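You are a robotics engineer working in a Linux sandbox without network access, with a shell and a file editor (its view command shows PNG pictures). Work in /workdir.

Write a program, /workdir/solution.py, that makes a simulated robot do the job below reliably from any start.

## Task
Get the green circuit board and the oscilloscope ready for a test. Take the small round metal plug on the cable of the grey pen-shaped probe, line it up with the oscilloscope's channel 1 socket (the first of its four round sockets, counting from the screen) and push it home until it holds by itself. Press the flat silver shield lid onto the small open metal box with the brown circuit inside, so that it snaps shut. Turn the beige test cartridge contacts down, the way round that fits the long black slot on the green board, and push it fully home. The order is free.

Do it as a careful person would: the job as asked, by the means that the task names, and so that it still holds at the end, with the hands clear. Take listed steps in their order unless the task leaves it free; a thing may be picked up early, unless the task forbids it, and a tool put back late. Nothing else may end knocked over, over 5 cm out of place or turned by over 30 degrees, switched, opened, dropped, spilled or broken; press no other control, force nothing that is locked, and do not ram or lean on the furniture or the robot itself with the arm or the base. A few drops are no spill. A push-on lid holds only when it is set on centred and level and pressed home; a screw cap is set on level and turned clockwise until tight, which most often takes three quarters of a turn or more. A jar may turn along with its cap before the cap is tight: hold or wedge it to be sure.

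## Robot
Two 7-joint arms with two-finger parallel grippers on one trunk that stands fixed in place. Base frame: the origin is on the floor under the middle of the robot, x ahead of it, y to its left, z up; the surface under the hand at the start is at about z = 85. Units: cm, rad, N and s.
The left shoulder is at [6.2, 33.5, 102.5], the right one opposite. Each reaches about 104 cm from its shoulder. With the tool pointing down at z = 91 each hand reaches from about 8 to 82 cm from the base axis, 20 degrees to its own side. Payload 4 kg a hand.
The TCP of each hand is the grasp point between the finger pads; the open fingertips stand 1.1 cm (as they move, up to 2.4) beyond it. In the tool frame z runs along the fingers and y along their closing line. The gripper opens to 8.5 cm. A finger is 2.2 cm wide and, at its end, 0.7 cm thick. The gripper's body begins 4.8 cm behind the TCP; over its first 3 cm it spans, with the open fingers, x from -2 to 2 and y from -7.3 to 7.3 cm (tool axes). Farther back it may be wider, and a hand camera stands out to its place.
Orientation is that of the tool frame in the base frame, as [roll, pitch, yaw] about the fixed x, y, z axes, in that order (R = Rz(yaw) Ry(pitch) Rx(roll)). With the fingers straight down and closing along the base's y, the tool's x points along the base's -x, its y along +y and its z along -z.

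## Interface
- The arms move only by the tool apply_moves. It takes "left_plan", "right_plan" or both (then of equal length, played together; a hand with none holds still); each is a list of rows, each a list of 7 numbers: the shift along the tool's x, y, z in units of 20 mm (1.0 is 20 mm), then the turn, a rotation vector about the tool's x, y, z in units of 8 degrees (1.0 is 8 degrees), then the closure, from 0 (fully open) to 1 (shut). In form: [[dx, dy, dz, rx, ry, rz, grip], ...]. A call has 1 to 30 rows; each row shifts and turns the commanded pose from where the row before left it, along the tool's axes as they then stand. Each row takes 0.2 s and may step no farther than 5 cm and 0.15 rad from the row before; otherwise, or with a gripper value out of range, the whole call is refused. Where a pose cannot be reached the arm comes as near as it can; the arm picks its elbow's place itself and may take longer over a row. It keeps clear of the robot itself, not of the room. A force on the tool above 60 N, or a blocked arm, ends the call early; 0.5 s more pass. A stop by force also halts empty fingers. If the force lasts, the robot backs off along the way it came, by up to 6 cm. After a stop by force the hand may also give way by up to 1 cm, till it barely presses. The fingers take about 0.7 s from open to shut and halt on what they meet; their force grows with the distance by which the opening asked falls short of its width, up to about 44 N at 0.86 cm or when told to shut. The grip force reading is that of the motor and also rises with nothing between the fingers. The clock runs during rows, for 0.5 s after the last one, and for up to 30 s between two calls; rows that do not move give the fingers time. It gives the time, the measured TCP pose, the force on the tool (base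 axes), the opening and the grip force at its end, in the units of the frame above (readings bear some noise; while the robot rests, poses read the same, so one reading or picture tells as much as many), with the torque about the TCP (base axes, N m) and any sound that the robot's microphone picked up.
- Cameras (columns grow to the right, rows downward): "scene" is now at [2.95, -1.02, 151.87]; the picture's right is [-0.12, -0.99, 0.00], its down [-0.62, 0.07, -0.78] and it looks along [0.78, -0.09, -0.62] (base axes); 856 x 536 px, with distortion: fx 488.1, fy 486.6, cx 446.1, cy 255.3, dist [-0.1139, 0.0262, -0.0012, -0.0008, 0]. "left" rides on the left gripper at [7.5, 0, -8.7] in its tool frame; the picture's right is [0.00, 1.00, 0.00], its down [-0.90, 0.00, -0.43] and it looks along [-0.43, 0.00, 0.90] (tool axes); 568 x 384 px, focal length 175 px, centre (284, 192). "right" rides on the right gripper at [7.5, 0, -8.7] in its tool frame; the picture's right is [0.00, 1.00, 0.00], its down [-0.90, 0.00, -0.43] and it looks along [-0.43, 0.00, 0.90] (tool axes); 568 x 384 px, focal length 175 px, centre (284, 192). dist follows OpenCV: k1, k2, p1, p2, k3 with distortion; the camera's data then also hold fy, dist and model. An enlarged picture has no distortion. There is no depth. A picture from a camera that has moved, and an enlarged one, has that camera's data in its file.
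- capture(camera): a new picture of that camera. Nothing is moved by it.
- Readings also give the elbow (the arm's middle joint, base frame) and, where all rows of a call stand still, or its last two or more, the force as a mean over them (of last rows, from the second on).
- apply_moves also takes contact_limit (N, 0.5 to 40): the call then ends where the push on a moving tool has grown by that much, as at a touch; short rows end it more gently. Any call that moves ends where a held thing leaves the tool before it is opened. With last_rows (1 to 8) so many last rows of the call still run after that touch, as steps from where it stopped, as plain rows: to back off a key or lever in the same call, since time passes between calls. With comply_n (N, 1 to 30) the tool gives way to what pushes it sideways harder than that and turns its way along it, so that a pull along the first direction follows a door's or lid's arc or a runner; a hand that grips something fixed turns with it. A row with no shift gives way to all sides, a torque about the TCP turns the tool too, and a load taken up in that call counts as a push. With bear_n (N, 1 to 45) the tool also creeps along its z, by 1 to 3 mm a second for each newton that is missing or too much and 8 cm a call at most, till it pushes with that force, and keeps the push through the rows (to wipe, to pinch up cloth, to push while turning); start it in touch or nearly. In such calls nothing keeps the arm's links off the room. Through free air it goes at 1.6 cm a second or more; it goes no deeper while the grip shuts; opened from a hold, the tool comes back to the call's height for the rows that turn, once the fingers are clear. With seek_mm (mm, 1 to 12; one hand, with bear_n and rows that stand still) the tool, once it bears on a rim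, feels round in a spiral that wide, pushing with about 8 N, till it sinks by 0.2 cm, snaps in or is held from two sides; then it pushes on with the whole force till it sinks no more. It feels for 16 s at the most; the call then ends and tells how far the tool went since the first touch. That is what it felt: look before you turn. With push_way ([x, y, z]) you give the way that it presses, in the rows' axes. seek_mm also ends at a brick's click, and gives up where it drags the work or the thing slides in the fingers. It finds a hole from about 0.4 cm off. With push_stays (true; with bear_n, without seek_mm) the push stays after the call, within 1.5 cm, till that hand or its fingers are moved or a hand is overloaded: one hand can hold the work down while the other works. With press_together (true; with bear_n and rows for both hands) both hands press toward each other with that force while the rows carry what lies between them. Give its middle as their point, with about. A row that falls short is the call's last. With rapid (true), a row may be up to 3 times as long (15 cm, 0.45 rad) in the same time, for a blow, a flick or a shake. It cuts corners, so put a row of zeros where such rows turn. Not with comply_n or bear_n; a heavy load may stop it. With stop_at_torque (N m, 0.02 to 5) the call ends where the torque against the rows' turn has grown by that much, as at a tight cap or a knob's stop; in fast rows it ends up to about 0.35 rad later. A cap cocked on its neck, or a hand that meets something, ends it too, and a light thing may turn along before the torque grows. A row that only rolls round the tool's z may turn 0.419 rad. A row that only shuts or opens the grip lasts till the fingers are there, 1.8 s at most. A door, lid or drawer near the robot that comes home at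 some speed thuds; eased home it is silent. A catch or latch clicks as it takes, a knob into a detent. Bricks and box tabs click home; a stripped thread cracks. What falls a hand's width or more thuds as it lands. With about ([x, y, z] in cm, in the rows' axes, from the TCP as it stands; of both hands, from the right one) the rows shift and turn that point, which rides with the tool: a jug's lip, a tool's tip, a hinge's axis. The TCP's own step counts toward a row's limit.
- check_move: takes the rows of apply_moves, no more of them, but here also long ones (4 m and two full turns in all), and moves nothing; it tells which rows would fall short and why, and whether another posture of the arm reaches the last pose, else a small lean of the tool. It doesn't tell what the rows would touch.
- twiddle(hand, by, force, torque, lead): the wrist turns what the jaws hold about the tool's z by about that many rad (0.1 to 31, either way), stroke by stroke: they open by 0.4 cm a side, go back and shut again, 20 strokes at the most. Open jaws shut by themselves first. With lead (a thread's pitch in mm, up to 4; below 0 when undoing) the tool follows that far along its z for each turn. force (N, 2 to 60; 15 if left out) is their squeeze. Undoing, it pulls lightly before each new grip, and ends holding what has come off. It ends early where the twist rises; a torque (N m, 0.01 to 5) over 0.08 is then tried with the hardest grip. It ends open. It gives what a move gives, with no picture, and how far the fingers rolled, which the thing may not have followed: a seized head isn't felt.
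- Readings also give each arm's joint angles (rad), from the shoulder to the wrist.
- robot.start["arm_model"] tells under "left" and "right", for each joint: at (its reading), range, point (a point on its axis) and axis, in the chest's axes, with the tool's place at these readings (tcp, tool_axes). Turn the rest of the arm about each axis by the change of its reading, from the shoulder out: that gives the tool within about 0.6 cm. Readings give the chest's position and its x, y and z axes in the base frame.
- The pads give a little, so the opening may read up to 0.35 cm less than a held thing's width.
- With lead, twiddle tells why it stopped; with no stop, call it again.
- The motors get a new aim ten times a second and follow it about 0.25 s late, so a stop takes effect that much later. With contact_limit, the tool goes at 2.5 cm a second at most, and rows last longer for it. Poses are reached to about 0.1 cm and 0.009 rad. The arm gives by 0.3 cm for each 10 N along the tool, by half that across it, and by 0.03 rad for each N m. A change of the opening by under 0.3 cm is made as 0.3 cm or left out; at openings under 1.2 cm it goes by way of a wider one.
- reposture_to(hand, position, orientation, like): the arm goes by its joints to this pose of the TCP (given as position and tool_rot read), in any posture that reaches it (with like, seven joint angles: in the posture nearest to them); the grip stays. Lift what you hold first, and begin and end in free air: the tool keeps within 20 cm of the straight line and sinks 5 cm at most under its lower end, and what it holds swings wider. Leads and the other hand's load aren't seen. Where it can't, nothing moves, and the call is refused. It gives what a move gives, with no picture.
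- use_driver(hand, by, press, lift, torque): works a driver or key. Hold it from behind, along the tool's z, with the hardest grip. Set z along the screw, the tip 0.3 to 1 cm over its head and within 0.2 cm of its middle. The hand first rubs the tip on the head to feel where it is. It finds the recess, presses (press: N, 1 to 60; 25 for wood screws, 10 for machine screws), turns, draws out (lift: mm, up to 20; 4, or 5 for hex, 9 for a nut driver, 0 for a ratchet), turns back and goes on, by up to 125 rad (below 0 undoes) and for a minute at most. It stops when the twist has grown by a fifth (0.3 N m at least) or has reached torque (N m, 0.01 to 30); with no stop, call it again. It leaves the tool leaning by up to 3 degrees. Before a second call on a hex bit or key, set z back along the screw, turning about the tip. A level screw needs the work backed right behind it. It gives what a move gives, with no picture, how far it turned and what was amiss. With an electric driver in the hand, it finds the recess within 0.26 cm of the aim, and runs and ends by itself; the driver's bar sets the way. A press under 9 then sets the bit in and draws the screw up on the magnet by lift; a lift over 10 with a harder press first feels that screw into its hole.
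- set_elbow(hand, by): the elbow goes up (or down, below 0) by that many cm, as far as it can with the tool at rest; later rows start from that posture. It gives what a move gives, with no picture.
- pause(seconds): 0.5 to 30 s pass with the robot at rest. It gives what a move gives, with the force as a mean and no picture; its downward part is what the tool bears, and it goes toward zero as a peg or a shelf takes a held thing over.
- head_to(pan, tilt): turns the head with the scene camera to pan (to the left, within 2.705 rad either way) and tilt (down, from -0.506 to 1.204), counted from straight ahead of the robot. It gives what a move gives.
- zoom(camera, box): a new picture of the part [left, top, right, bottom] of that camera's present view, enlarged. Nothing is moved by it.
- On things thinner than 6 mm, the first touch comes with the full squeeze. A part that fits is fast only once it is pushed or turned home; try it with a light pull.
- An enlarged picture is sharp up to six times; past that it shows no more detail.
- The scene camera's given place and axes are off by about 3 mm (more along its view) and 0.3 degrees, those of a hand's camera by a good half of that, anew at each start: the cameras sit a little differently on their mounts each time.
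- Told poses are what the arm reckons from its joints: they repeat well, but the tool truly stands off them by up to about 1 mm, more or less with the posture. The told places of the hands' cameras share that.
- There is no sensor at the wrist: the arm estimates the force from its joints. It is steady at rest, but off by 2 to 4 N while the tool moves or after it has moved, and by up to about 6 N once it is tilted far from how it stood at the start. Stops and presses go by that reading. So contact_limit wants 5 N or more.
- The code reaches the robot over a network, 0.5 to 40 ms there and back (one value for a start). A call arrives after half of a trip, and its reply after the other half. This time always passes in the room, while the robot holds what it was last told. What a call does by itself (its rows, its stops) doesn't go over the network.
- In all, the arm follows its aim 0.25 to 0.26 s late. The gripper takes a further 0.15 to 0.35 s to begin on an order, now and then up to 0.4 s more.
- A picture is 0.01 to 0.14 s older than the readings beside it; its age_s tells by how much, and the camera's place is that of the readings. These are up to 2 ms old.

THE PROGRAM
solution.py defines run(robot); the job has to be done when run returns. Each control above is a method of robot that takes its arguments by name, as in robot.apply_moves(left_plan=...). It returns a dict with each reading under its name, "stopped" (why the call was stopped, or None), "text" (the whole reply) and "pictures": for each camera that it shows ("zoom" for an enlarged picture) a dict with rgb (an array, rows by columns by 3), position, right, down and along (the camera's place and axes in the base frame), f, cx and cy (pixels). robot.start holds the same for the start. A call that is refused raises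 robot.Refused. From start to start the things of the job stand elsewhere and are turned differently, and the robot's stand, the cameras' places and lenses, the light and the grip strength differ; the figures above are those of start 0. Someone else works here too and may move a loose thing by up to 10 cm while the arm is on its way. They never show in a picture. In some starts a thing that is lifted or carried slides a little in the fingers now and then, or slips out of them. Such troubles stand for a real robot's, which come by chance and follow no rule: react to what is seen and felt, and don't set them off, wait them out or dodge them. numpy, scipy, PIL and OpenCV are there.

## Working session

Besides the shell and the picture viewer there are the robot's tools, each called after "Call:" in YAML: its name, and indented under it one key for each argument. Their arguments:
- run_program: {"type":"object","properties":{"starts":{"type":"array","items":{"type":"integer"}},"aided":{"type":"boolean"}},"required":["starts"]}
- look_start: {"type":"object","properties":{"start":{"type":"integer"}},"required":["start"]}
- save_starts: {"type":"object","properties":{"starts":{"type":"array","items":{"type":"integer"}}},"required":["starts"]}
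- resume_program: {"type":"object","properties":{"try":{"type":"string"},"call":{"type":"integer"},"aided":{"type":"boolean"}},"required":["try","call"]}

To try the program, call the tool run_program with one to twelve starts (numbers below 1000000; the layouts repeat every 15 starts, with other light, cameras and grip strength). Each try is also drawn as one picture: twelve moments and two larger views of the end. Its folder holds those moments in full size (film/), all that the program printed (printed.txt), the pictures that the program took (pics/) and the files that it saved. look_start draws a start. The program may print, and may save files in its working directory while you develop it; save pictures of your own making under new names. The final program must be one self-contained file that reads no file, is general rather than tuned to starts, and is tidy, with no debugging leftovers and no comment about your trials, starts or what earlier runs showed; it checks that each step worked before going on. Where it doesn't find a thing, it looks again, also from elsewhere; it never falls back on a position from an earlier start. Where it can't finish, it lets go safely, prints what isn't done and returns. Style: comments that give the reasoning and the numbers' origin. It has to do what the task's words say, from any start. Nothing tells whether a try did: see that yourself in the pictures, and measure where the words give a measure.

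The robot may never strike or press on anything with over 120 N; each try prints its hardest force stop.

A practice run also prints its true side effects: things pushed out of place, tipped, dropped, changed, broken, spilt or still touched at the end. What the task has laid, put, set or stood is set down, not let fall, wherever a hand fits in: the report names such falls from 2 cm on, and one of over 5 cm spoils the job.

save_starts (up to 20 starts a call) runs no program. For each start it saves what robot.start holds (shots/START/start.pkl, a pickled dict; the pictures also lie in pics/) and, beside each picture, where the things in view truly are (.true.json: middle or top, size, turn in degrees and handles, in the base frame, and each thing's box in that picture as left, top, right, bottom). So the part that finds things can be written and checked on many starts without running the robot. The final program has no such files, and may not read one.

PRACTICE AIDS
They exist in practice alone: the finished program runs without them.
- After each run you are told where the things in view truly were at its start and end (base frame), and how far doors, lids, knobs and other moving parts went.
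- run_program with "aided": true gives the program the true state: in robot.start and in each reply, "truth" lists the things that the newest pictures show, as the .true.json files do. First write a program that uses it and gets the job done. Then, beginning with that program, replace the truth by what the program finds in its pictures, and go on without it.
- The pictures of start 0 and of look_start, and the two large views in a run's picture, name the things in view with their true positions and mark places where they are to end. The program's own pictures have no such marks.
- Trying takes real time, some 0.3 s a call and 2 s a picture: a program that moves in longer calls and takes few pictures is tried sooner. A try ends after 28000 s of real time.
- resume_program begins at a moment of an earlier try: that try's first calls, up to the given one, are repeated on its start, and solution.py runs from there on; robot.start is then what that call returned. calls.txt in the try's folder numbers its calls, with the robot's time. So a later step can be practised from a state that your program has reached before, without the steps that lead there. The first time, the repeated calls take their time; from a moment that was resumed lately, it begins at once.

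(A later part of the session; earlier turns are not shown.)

```bash
cd /workdir && cat dev/mk.sh && wc -l dev/p*.py dev/dbg.py && cat dev/p1_core.py
```

```text
#!/bin/sh
cd /workdir
if [ "$1" = final ]; then cat dev/p0_head.py dev/p1_core.py dev/p2_vision.py dev/p3_job.py > solution.py
else cat dev/p1_core.py dev/p2_vision.py dev/p3_job.py dev/dbg.py $@ > solution.py; fi
python3 -c "import ast;ast.parse(open('solution.py').read())" && wc -l solution.py
  246 dev/p1_core.py
  289 dev/p2_vision.py
  408 dev/p3_job.py
   97 dev/dbg.py
 1040 total
import itertools
import re

import cv2
import numpy as np
from scipy.ndimage import gaussian_filter1d, map_coordinates
from scipy.optimize import least_squares
from scipy.spatial.transform import Rotation

# ---------------------------------------------------------------------------
# Geometry. A pose is a 4 x 4 matrix; lengths are in cm, angles in degrees.
# ---------------------------------------------------------------------------

X, Y, Z = np.eye(3)
TABLE = 85.0   # the bench top, from the robot's description
MAT = 85.2     # the top of the cutting mat that lies on it
inv = np.linalg.inv
norm = np.linalg.norm


def shift(*by):
    pose = np.eye(4)
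    pose[:3, 3] = np.hstack(by)
    return pose


def turn(vector):
    pose = np.eye(4)
    pose[:3, :3] = cv2.Rodrigues(np.radians(np.asarray(vector, float)))[0]
    return pose


def axes(x, z):
    pose = np.eye(4)
    pose[:3, :3] = np.c_[x, np.cross(z, x), z]
    return pose


def place(pose):
    return pose[:3, 3].copy()


def carried(pose, points):
    return np.asarray(points, float) @ pose[:3, :3].T + pose[:3, 3]


def turn_between(a, b):
    """The rotation vector from pose a to pose b, in the axes of a."""
    return np.degrees(Rotation.from_matrix(a[:3, :3].T @ b[:3, :3]).as_rotvec())


def heading(vector):
    return np.degrees(np.arctan2(vector[1], vector[0]))


def wrapped(angle):
    return (angle + 180) % 360 - 180


def tool(yaw=0.0, tilt=0.0):
    """Fingers down, the camera on the side `yaw`, then leaning toward that side."""
    return turn(yaw * Z) @ axes(X, -Z) @ turn(tilt * Y)


# ---------------------------------------------------------------------------
# Pictures
# ---------------------------------------------------------------------------

class View:
    """An undistorted picture with the pose of its camera (right, down, along)."""

    def __init__(self, picture, pose=None):
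        if pose is None:
            pose = shift(picture["position"])
            pose[:3, :3] = np.c_[picture["right"], picture["down"], picture["along"]]
        self.pose = pose
        self.rgb = np.asarray(picture["rgb"], np.float32)
        self.hsv = cv2.cvtColor(cv2.GaussianBlur(self.rgb, (0, 0), 0.7) / 255, cv2.COLOR_RGB2HSV).clip(0, (360, 1, 1))
        self.f = picture["f"]
        self.centre = np.array([picture["cx"], picture["cy"]], float)

    def depth(self, points):
        return (points - self.pose[:3, 3]) @ self.pose[:3, 2]

    def pixels(self, points):
        """Array indices (column, row); the camera counts from the pixels' corners."""
        local = (points - self.pose[:3, 3]) @ self.pose[:3, :3]
        return self.centre - 0.5 + self.f * local[..., :2] / np.maximum(local[..., 2:], 0.1)

    def holds(self, pixels, margin=0):
        size = np.array(self.rgb.shape[1::-1])
        return ((pixels >= margin) & (pixels <= size - 1 - margin)).all(-1)


# ---------------------------------------------------------------------------
# The robot
# ---------------------------------------------------------------------------

OPEN = 8.53                          # the opening that the open gripper reads
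HAND_PICTURE = np.array([568, 384])  # the hand cameras, from the description
HAND_FOCAL = 175.0
HAND_CAMERA = shift(7.5, 0, -8.7) @ turn(-25.51 * Y) @ axes(Y, Z)
WRIST = 30.95                        # from the TCP back to the wrist's joint (arm model)
ARM = 73.4                           # from the shoulder to that joint, stretched


def fingertips(opening):
    """How far the tips stand beyond the TCP: they swing on 5.7 cm links."""
    return 1.15 + 5.26 * (np.sqrt(1 - (0.659 - (OPEN - opening) / 11.43) ** 2) - 0.752)


class Hand:
    """One arm. Rows count from the commanded pose, which `aim` keeps track of."""

    def __init__(self, rig, name, side):
        self.rig, self.name, self.side = rig, name, side
        self.shoulder = np.array([6.2, 33.5 * side, 102.5])
        self.camera = HAND_CAMERA
        self.aim = self.pose
        self.closure = 0.0
        self.load = None   # the part that it holds,
        self.grip = None   # that part's pose in the tool's frame
        self.taken = None  # and the tool's pose when it took it

    def reading(self, what):
        return self.rig.readings[f"{self.name}_{what}"]

    @property
    def pose(self):
        pose = shift(self.reading("position"))
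        pose[:3, :3] = Rotation.from_euler("xyz", self.reading("tool_rot")).as_matrix()
        return pose

    @property
    def force(self):
        return np.array(self.reading("wrist_force"))

    def swing_and_yaw(self, pose):
        """Split an orientation into a lean from straight down and a yaw.

        The last joint is mid-range when the camera faces away from the shoulder
        and ends short of half a turn either way, so the yaw counts from there.
        """
        axis = np.cross(-Z, pose[:3, 2])
        swing = axis / max(norm(axis), 1e-9) * np.degrees(np.arctan2(norm(axis), -pose[2, 2]))
        outward = heading(place(pose) - self.shoulder)
        twist = wrapped(heading((turn(-swing) @ pose)[:3, 0]) - outward)
        return swing, outward + twist, twist

    def strain(self, pose):
        """Under 1 where the arm has the pose well in reach, and less in the middle."""
        stretch = norm(carried(pose, -WRIST * Z) - self.shoulder)
        return max(abs(stretch - 50) / (ARM - 0.5 - 50), abs(self.swing_and_yaw(pose)[2]) / 150)

    def rows_to(self, goal, step):
        """Rows along a straight line that never wind the wrist past its end."""
        start, end = (np.hstack([*self.swing_and_yaw(pose)[:2], place(pose)])
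                      for pose in (self.aim, goal))

        def path(count):
            mixes = np.linspace(start, end, count + 1)
            return [shift(mix[4:]) @ turn(mix[:3]) @ tool(mix[3]) for mix in mixes]

        trial = path(10)
        angle = 10 * max(norm(turn_between(a, b)) for a, b in zip(trial, trial[1:]))
        # 7.5 degrees a row keeps under the limit of 0.15 rad.
        poses = path(int(max(norm(end[4:] - start[4:]) / step, angle / 7.5)) + 1)
        return [[*place(inv(a) @ b) / 2, *turn_between(a, b) / 8, self.closure]
                for a, b in zip(poses, poses[1:])]

    def play(self, rows, **options):
        """Run the rows; tell why they were stopped, or None."""
        for first in range(0, len(rows), 30):
            plan = {f"{self.name}_plan": np.array(rows[first:first + 30], float).tolist()}
            stopped = self.rig.call("apply_moves", **plan, **options)["stopped"]
            if stopped:
                self.aim = self.pose
                return stopped
        return None

    def rest(self, count=1):
        return [[0, 0, 0, 0, 0, 0, self.closure]] * count

    def push_to(self, goal, step=0.2, **options):
        """Command a pose that the tool may not get to, as when it presses."""
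        rows = self.rows_to(goal, step) + self.rest()
        self.aim = goal
        return self.play(rows, **options)

    def move(self, goal, step=4.0, **options):
        """Move through free air.

        What is left between the aim and the tool is partly the joints' friction
        (under 1 mm) and partly an error in the tracked aim, so the aim takes over
        most of it, and all of a gap that friction cannot explain.
        """
        stopped = self.push_to(goal, step, **options)
        gap, twist = place(inv(self.aim) @ self.pose), turn_between(self.aim, self.pose)
        share = 0.6 if norm(gap) < 0.25 else 1.0
        self.aim = self.aim @ shift(share * gap) @ turn(share * twist)
        return stopped

    def open_to(self, opening):
        self.closure = float(np.clip(1 - opening / OPEN, 0, 1))
        self.play(self.rest())

    def look(self, point, span):
        """An enlarged picture about `span` cm high round a point."""
        pose = self.pose @ self.camera
        local = carried(inv(pose), point)
        centre = HAND_PICTURE / 2 + HAND_FOCAL * local[:2] / local[2]
        half = HAND_PICTURE / 2 * np.clip(HAND_FOCAL * span / local[2] / HAND_PICTURE[1], 1 / 6, 1)
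        centre = np.clip(centre, half, HAND_PICTURE - half)
        return View(self.rig.zoom(self.name, centre, half), pose)


class Rig:
    """The robot with its latest readings."""

    def __init__(self, robot):
        self.robot = robot
        self.readings = robot.start
        self.snapped = False   # set by the sound of a catch
        head = robot.start["pictures"]["scene"]
        self.head_place = np.array(head["position"])
        self.head_centre = np.array([head["cx"], head["cy"]])
        self.head_half = np.array(head["rgb"].shape[1::-1]) / 2
        self.head_focal = head["f"]
        self.left, self.right = Hand(self, "left", 1), Hand(self, "right", -1)

    def call(self, control, **arguments):
        self.readings = getattr(self.robot, control)(**arguments)
        self.snapped |= bool(re.search(r"heard:.*(snap|click)", self.readings["text"]))
        return self.readings

    def zoom(self, camera, centre, half):
        box = [int(round(value)) for value in (*(centre - half), *(centre + half))]
        return self.robot.zoom(camera=camera, box=box)["pictures"]["zoom"]

    def look(self, point, span):
        """Turn the head to a point; an enlarged picture about `span` cm high."""
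        way = point - self.head_place
        self.call("head_to", pan=float(np.arctan2(way[1], way[0])),
                  tilt=float(min(np.arctan2(-way[2], norm(way[:2])), 1.2)))
        half = self.head_half * np.clip(self.head_focal * span / 2 / norm(way) / self.head_half[1], 1 / 6, 0.85)
        return View(self.zoom("scene", self.head_centre, half))
```

```bash
cd /workdir && cat dev/p2_vision.py
```

```text
# ---------------------------------------------------------------------------
# Measuring: a part's edges are fitted to a picture
# ---------------------------------------------------------------------------
# An edge is a list of short pieces. A piece holds its middle, half its run, the
# side on which its colour mix is higher, that mix of red, green and blue, and
# whether it is a thin bright line instead of a step. ANY takes whatever contrast.

LIGHT, DARK = np.full(3, 1 / 3), np.full(3, -1 / 3)
RED, BLUE, WARM, GREEN, ANY = (1, 0, 0), (0, 0, 1), (1, 0, -1), (-1, 1, 0), (0, 0, 0)


def edge(start, end, higher, mix, thin=False, piece=0.4):
    start, end = np.array(start, float), np.array(end, float)
    count = max(1, round(norm(end - start) / piece))
    half = (end - start) / count / 2
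    return [[*(start + (2 * i + 1) * half), *half, *higher, *mix, thin] for i in range(count)]


def rectangle(centre, size, sign, mix, thin=False, corner=0.2):
    """A level rectangle without its corners; sign 1 where the inside is higher."""
    pieces = []
    for out, along in ((X, Y), (-X, Y), (Y, X), (-Y, X)):
        middle = np.array(centre) + out * np.r_[size, 0] / 2
        run = along * (np.r_[size, 0] / 2 - corner)
        pieces += edge(middle - run, middle + run, -sign * out, mix, thin)
    return pieces


def circle(centre, radius, sign, mix, thin=False, plane=(X, Y), angles=range(0, 360, 45)):
    pieces = []
    for angle in np.radians(angles):
        out = np.cos(angle) * plane[0] + np.sin(angle) * plane[1]
        along = np.cos(angle) * plane[1] - np.sin(angle) * plane[0]
        pieces.append([*(centre + radius * out), *(0.15 * radius * along), *(-sign * out), *mix, thin])
    return pieces


def rod(eye, start, end, radius, sign, mix, facing=()):
    """The two outlines of a round rod, or those whose normals lean every way of `facing`."""
    along = (end - start) / norm(end - start)
    toward = np.cross(np.cross(along, eye - start), along)
    cosine = min(radius / norm(toward), 1)
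    toward /= norm(toward)
    pieces = []
    for side in (1, -1):
        out = cosine * toward + side * np.sqrt(1 - cosine ** 2) * np.cross(along, toward)
        if all(out @ way > 0 for way in facing):
            pieces += edge(start + radius * out, end + radius * out, -sign * out, mix)
    return pieces


def block(eye, centre, size, radius, sign, mix, runs=(X, Y, Z)):
    """The outline of a block whose edges are rounded, so each is a quarter of a rod."""
    core = np.array(size) / 2 - radius
    pieces = []
    for along in runs:
        first = np.roll(along, 1)
        for facing in itertools.product((first, -first), (np.roll(first, 1), -np.roll(first, 1))):
            middle = centre + sum(facing) * core
            pieces += rod(eye, middle - along * core, middle + along * core, radius, sign, mix, facing)
    return pieces


def trace(view, pose, pieces, reach):
    """Look across each piece, up to `reach` cm, for its edge.

    Gives the pieces' normals in the picture, the places found and their contrast.
    """
    middles = carried(pose, pieces[:, :3])
    at = view.pixels(middles)
    run = view.pixels(carried(pose, pieces[:, :3] + pieces[:, 3:6])) - at
    higher = view.pixels(carried(pose, pieces[:, :3] + 0.01 * pieces[:, 6:9])) - at
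    normal = run[:, ::-1] * [1, -1] / norm(run, axis=1, keepdims=True)
    normal *= np.sign((normal * higher).sum(1, keepdims=True))
    reach = max(reach * view.f / view.depth(middles).mean(), 2.0)
    across = np.arange(-int(2 * reach) - 10, int(2 * reach) + 11) / 2
    grid = (at[:, None, None] + across[:, None, None] * normal[:, None, None]
            + np.linspace(-1, 1, 9)[:, None] * run[:, None, None])
    colours = np.stack([map_coordinates(view.rgb[..., c], grid.T[::-1], order=1, mode="nearest").T.mean(2)
                        for c in range(3)], -1)
    slope = 2 * gaussian_filter1d(colours, 2.0, axis=1, order=1)
    crest = -5 * gaussian_filter1d(colours, 2.5, axis=1, order=2)
    mix = pieces[:, None, 9:12]
    answer = (np.where(pieces[:, 12, None, None] > 0, crest, slope) * mix).sum(2)
    answer = np.where(mix.any(2), answer, norm(slope, axis=2) / 1.7)
    peaks = (answer >= np.roll(answer, 1, 1)) & (answer > np.roll(answer, -1, 1)) & (abs(across) <= reach)
    best = np.where(peaks, answer * (1 - 0.6 * (across / reach) ** 2), -1).argmax(1).clip(1, len(across) - 2)
    rows = np.arange(len(pieces))
    before, top, after = (answer[rows, best + i] for i in (-1, 0, 1))
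    offset = across[best] + 0.25 * (before - after) / np.minimum(before - 2 * top + after, -1e-6)
    found = peaks[rows, best] & (top > 1.5) & view.holds(at, 5)   # 1.5 grey levels a pixel tops the grain
    return normal[found], (at + offset[:, None] * normal)[found], found


def fit(view, outline, guess, slack, reach=0.3):
    """The pose that lays a part's edges on the picture's, and the share that match.

    `outline` gives the edges that show from a place in the part's own frame.
    `slack` tells how far the guess may be off along and about each of its axes.
    """
    def moved(change):
        return guess @ shift(change[:3]) @ turn(change[3:])

    def misses(change):
        points = carried(moved(change), pieces[found, :3])
        return ((view.pixels(points) - seen) * normal).sum(1) * view.depth(points) / view.f

    def costs(change):
        # Wrong edges count ever less the farther off they are.
        errors = misses(change) / (reach / 2.5)
        return np.r_[errors / np.sqrt(1 + errors ** 2), 0.3 * change / slack]

    change = np.zeros(6)
    for reach in np.geomspace(reach, 0.04, 5):
        pieces = np.array(outline(carried(inv(moved(change)), place(view.pose))), float)
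        normal, seen, found = trace(view, moved(change), pieces, reach)
        change = least_squares(costs, change, x_scale=[1, 1, 1, 20, 20, 20], method="lm").x
    return moved(change), np.sum(abs(misses(change)) < 0.03) / len(pieces)


# The parts' edges. All sizes were measured from close pictures of the parts.

def finger_edges(eye):
    """The open pads against the bench, in the tool's frame."""
    pieces = []
    for side in (Y, -Y):
        face = side * OPEN / 2
        pieces += edge(face + (-1.11, 0, -2.4), face + (-1.11, 0, 0.4), -X, RED)
        pieces += edge(face + (-0.6, 0, 1.14), face + (0.6, 0, 1.14), Z, RED, piece=0.2)
        for corner, out, mix in (((1.0, 0, 0.92), Z, WARM), ((-1.11, 0, -2.59), -Z, RED)):
            pieces += edge(face + corner + 0.05 * side, face + corner + 0.45 * side, out, mix, piece=0.1)
    return pieces


def lid_edges(eye):
    """From the middle of the top face, x along the length; two holes tell its ends apart."""
    return (rectangle((0, 0, 0), (7.36, 5.62), 1, RED)
            + circle((1.19, -1.8, 0), 0.2, -1, RED) + circle((0, 1.8, 0), 0.2, -1, RED))


def box_edges(eye):
    """From the middle of the bright rim, x toward the lime connector."""
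    return rectangle((0, 0, 0), (7.11, 5.37), 1, LIGHT, thin=True)


def cartridge_edges(eye):
    """From the middle of the body, x away from the contacts, z out of the label."""
    pieces = block(eye, (0, 0, 0), (5.8, 7.2, 1.4), 0.22, 1, ANY)
    if eye[2] > 3:   # the label's face shows
        pieces += rectangle((0.81, 0, 0.7), (1.38, 5.18), -1, LIGHT)
        pieces += rectangle((-1.5, 0, 0.7), (2.0, 6.0), 1, BLUE)
    return pieces


def slot_edges(eye):
    """From the middle of the mouth, y along it, x away from the gold edge."""
    pieces = block(eye, (0, 0, -0.745), (0.88, 4.45, 1.49), 0.02, -1, GREEN, runs=[Y])
    for end in (Y, -Y):   # the ears with their brass eyelets
        pieces += circle(2.678 * end - 0.65 * Z, 0.166, 1, RED, thin=True)
        pieces += edge(2.99 * end + (-0.3, 0, -0.65), 2.99 * end + (0.3, 0, -0.65), end, GREEN, piece=0.2)
    return pieces


def socket_edges(eye):
    """From the mouth of socket 1, x into the panel: insulators, tubes and coloured rings."""
    pieces = []
    for mouth in np.arange(4)[:, None] * (0, -3.4, 0.046):
        pieces += circle(mouth, 0.23, 1, LIGHT, plane=(Y, Z))
        pieces += rod(eye, mouth + 0.1 * X, mouth + 0.9 * X, 0.483, 1, ANY)
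        pieces += circle(mouth + 1.55 * X, 0.854, 1, ANY, plane=(Y, Z), angles=range(0, 181, 20))
    return pieces


def plug_edges(eye):
    """From the middle of the dark body, x toward the metal barrel with its groove."""
    return (block(eye, (0, 0, 0), (2.71, 1.49, 1.49), 0.15, 1, ANY, runs=[X, Y])
            + edge((-1.355, -0.6, 0.6), (-1.355, 0.6, 0.6), X, LIGHT)
            + rod(eye, 1.5 * X, 2.9 * X, 0.72, 1, ANY)
            + circle(2.97 * X, 0.72, 1, ANY, plane=(Y, Z), angles=range(30, 151, 15))
            + circle(1.65 * X, 0.72, 1, DARK, thin=True, plane=(Y, Z), angles=range(45, 136, 15)))


# ---------------------------------------------------------------------------
# Finding: a part's coloured patches are searched for in the bench's plane
# ---------------------------------------------------------------------------

def colour(hue=(0, 360), saturation=(0, 1), value=(0, 1), wanted=True):
    """A test on an HSV picture. The ranges leave room for light and colour cast."""
    def test(hsv):
        inside = (hsv[..., 0] - hue[0]) % 360 <= hue[1] - hue[0]
        for channel, (low, high) in ((1, saturation), (2, value)):
            inside &= (low <= hsv[..., channel]) & (hsv[..., channel] <= high)
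        return (inside == wanted).astype(np.float32)
    return test


def border(size, height, test):
    """Four patches just outside a level rectangle."""
    x, y = np.array(size) / 2 + 0.3
    return [(test, (side * x, 0, height), (0.5, size[1])) for side in (1, -1)] + [
        (test, (0, side * y, height), (size[0], 0.5)) for side in (1, -1)]


def search(views, part, centre, reach, step, yaws, passed=()):
    """The best pose of a part that rests on the bench, and its score.

    The score is the geometric mean of how much of each patch has its colour, so
    a thing has to show them all. Places in `passed` are left out.
    """
    radius = int(max(norm(np.abs(at[:2]) + np.array(size) / 2) for _, at, size in part.patches) / step) + 1
    near = step * np.stack(np.mgrid[-radius:radius + 1, -radius:radius + 1], -1)
    counts = (np.array(reach) / step).astype(int) + radius
    cells = np.array(centre)[:2] + step * np.stack(np.mgrid[-counts[0]:counts[0] + 1, -counts[1]:counts[1] + 1], -1)
    maps = []
    for test, at, _ in part.patches:
        points = np.dstack([cells, np.full(cells.shape[:2], part.height + at[2])])
        shown = count = 0
        for view in views:
            pixels = view.pixels(points).astype(np.float32)
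            blur = 0.4 * step * view.f / (view.pose[2, 3] - part.height + 5)
            mask = cv2.GaussianBlur(test(view.hsv), (0, 0), blur)
            shown = shown + view.holds(pixels) * cv2.remap(mask, pixels, None, cv2.INTER_LINEAR)
            count = count + view.holds(pixels)
        maps.append((shown / np.maximum(count, 1)).astype(np.float32))
    cells = cells[radius:-radius, radius:-radius]
    allowed = np.all([norm(cells - spot[:2], axis=2) > 3 for spot in passed], axis=0)
    best = (-1, None)
    for yaw in yaws:
        local = near @ turn(yaw * Z)[:2, :2]
        score = 0
        for shown, (_, at, size) in zip(maps, part.patches):
            patch = np.clip((np.array(size) / 2 - abs(local - at[:2])) / step + 0.5, 0, 1).prod(2)
            share = cv2.matchTemplate(shown, (patch / patch.sum()).astype(np.float32), cv2.TM_CCORR)
            score = score + np.log(np.maximum(share, 0.01)) / len(maps)
        score = np.exp(score) * allowed
        cell = np.unravel_index(score.argmax(), score.shape)
        if score[cell] > best[0]:
            best = (score[cell], shift(cells[cell], part.height) @ turn(yaw * Z))
    return best[::-1]


def locate(views, part, centre, reach, passed=()):
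    """Search coarsely at every heading, then finely; None if nothing looks like the part."""
    pose, _ = search(views, part, centre, reach, 0.3, range(0, 360, 10), passed)
    pose, score = search(views, part, place(pose), (0.8, 0.8), 0.1, heading(pose[:, 0]) + np.arange(-10, 11, 2))
    return pose if score >= part.least else None


class Part:
    def __init__(self, name, edges, middle, span, held_span, height, least, patches):
        self.name, self.edges = name, edges
        self.middle, self.span, self.held_span = middle, span, held_span   # what a close picture has to hold
        self.height = height     # of its frame when it rests on the bench
        self.least = least       # the lowest score of its patches that counts as found
        self.patches = patches   # colour test, middle, size


GREY, NOT_GREY = (colour(saturation=(0, 0.27), value=(0.3, 1), wanted=w) for w in (True, False))
SLATE, NOT_SLATE = (colour(saturation=(0, 0.25), value=(0, 0.45), wanted=w) for w in (True, False))
BROWN, NOT_BROWN = (colour((10, 45), (0.6, 1), (0, 0.6), wanted=w) for w in (True, False))
LACQUER, NOT_LACQUER = (colour((130, 180), (0.25, 1), (0.25, 1), wanted=w) for w in (True, False))
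BENCH = colour((15, 215), (0.3, 1))   # wood or mat
BLACK = colour(value=(0, 0.22))
BEIGE = colour((28, 60), (0.2, 0.47), (0.3, 1))
SCARLET = colour((-15, 12), (0.35, 1), (0.15, 1))
LIME = colour((60, 110), (0.35, 1), (0.15, 1))

LID = Part("lid", lid_edges, (0, 0, 0), 8.5, 8, 85.6, 0.87, [(GREY, (0, 0, 0), (7.2, 5.5)), *border((7.4, 5.6), 0, NOT_GREY)])
BOX = Part("box", box_edges, (0, 0, 0), 8.5, 0, 87.39, 0.62, [
    (BROWN, (0, 0, 0), (7.0, 5.2)), (LIME, (2.57, 0.45, -0.5), (0.45, 3.0)),
    (SCARLET, (-0.52, 1.78, -0.7), (0.7, 0.7)), *border((7.2, 5.4), 0, NOT_BROWN)])
CARTRIDGE = Part("cartridge", cartridge_edges, (0, 0, 0), 9, 9.5, 85.9, 0.7, [
    (BEIGE, (2.2, 0, 0.7), (1.3, 7.0)), (BLACK, (0.8, 0, 0.7), (1.4, 5.2)),
    (GREY, (-1.5, 0, 0.7), (2.0, 6.0)), (colour((35, 170), (0.25, 1)), (-3.7, 0, 0.1), (1.1, 3.3))])
SLOT = Part("slot", slot_edges, (0, 0, 0), 7.5, 0, 87.17, 0.68, [
    (NOT_LACQUER, (0, 0, -0.3), (0.9, 5.8)), (colour(value=(0, 0.5)), (0, 0, 0), (0.9, 4.4)),
    (SLATE, (-2.1, 0, -1.05), (1.5, 5.0)), (colour((35, 65), (0.25, 0.7), (0.3, 1)), (-5.25, 0, -1.5), (1.1, 7.2)),
    (LACQUER, (-3.8, 0, -1.5), (1.6, 5.0)), (LACQUER, (2.6, 0.5, -1.5), (2.0, 4.0))])
SOCKET = Part("socket", socket_edges, (0, -5, 0), 10.5, 0, 88.25, 0.48, [
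    (colour((12, 35), (0.35, 1), (0.2, 1)), (1.4, 0, 0.6), (0.5, 1.2)), (SCARLET, (1.4, -6.8, 0.7), (0.5, 1.2)),
    (colour((70, 130), (0.2, 1)), (1.4, -10.2, 0.7), (0.5, 1.2)),
    (BLACK, (1.2, 4, 4.5), (1.0, 6.0)), (GREY, (1.2, -5, 2.2), (0.8, 10.0))])
PLUG = Part("plug", plug_edges, (0.7, 0, 0), 7, 6.5, 85.73, 0.86, [
    (SLATE, (0, 0, 0.6), (2.7, 1.4)), (colour(saturation=(0, 0.35), value=(0.3, 1)), (2.2, 0, 0.5), (1.4, 1.3)),
    (colour(value=(0, 0.3)), (-2.0, 0, 0), (1.2, 0.5)), (BENCH, (3.6, 0, 0.5), (0.7, 1.4)),
    *[(BENCH, (x, side * y, z), (length, 0.4))
      for side in (1, -1) for x, y, z, length in ((1.5, 1.2, 0.6, 3.0), (-3.8, 0.55, -0.3, 1.6))]])
```

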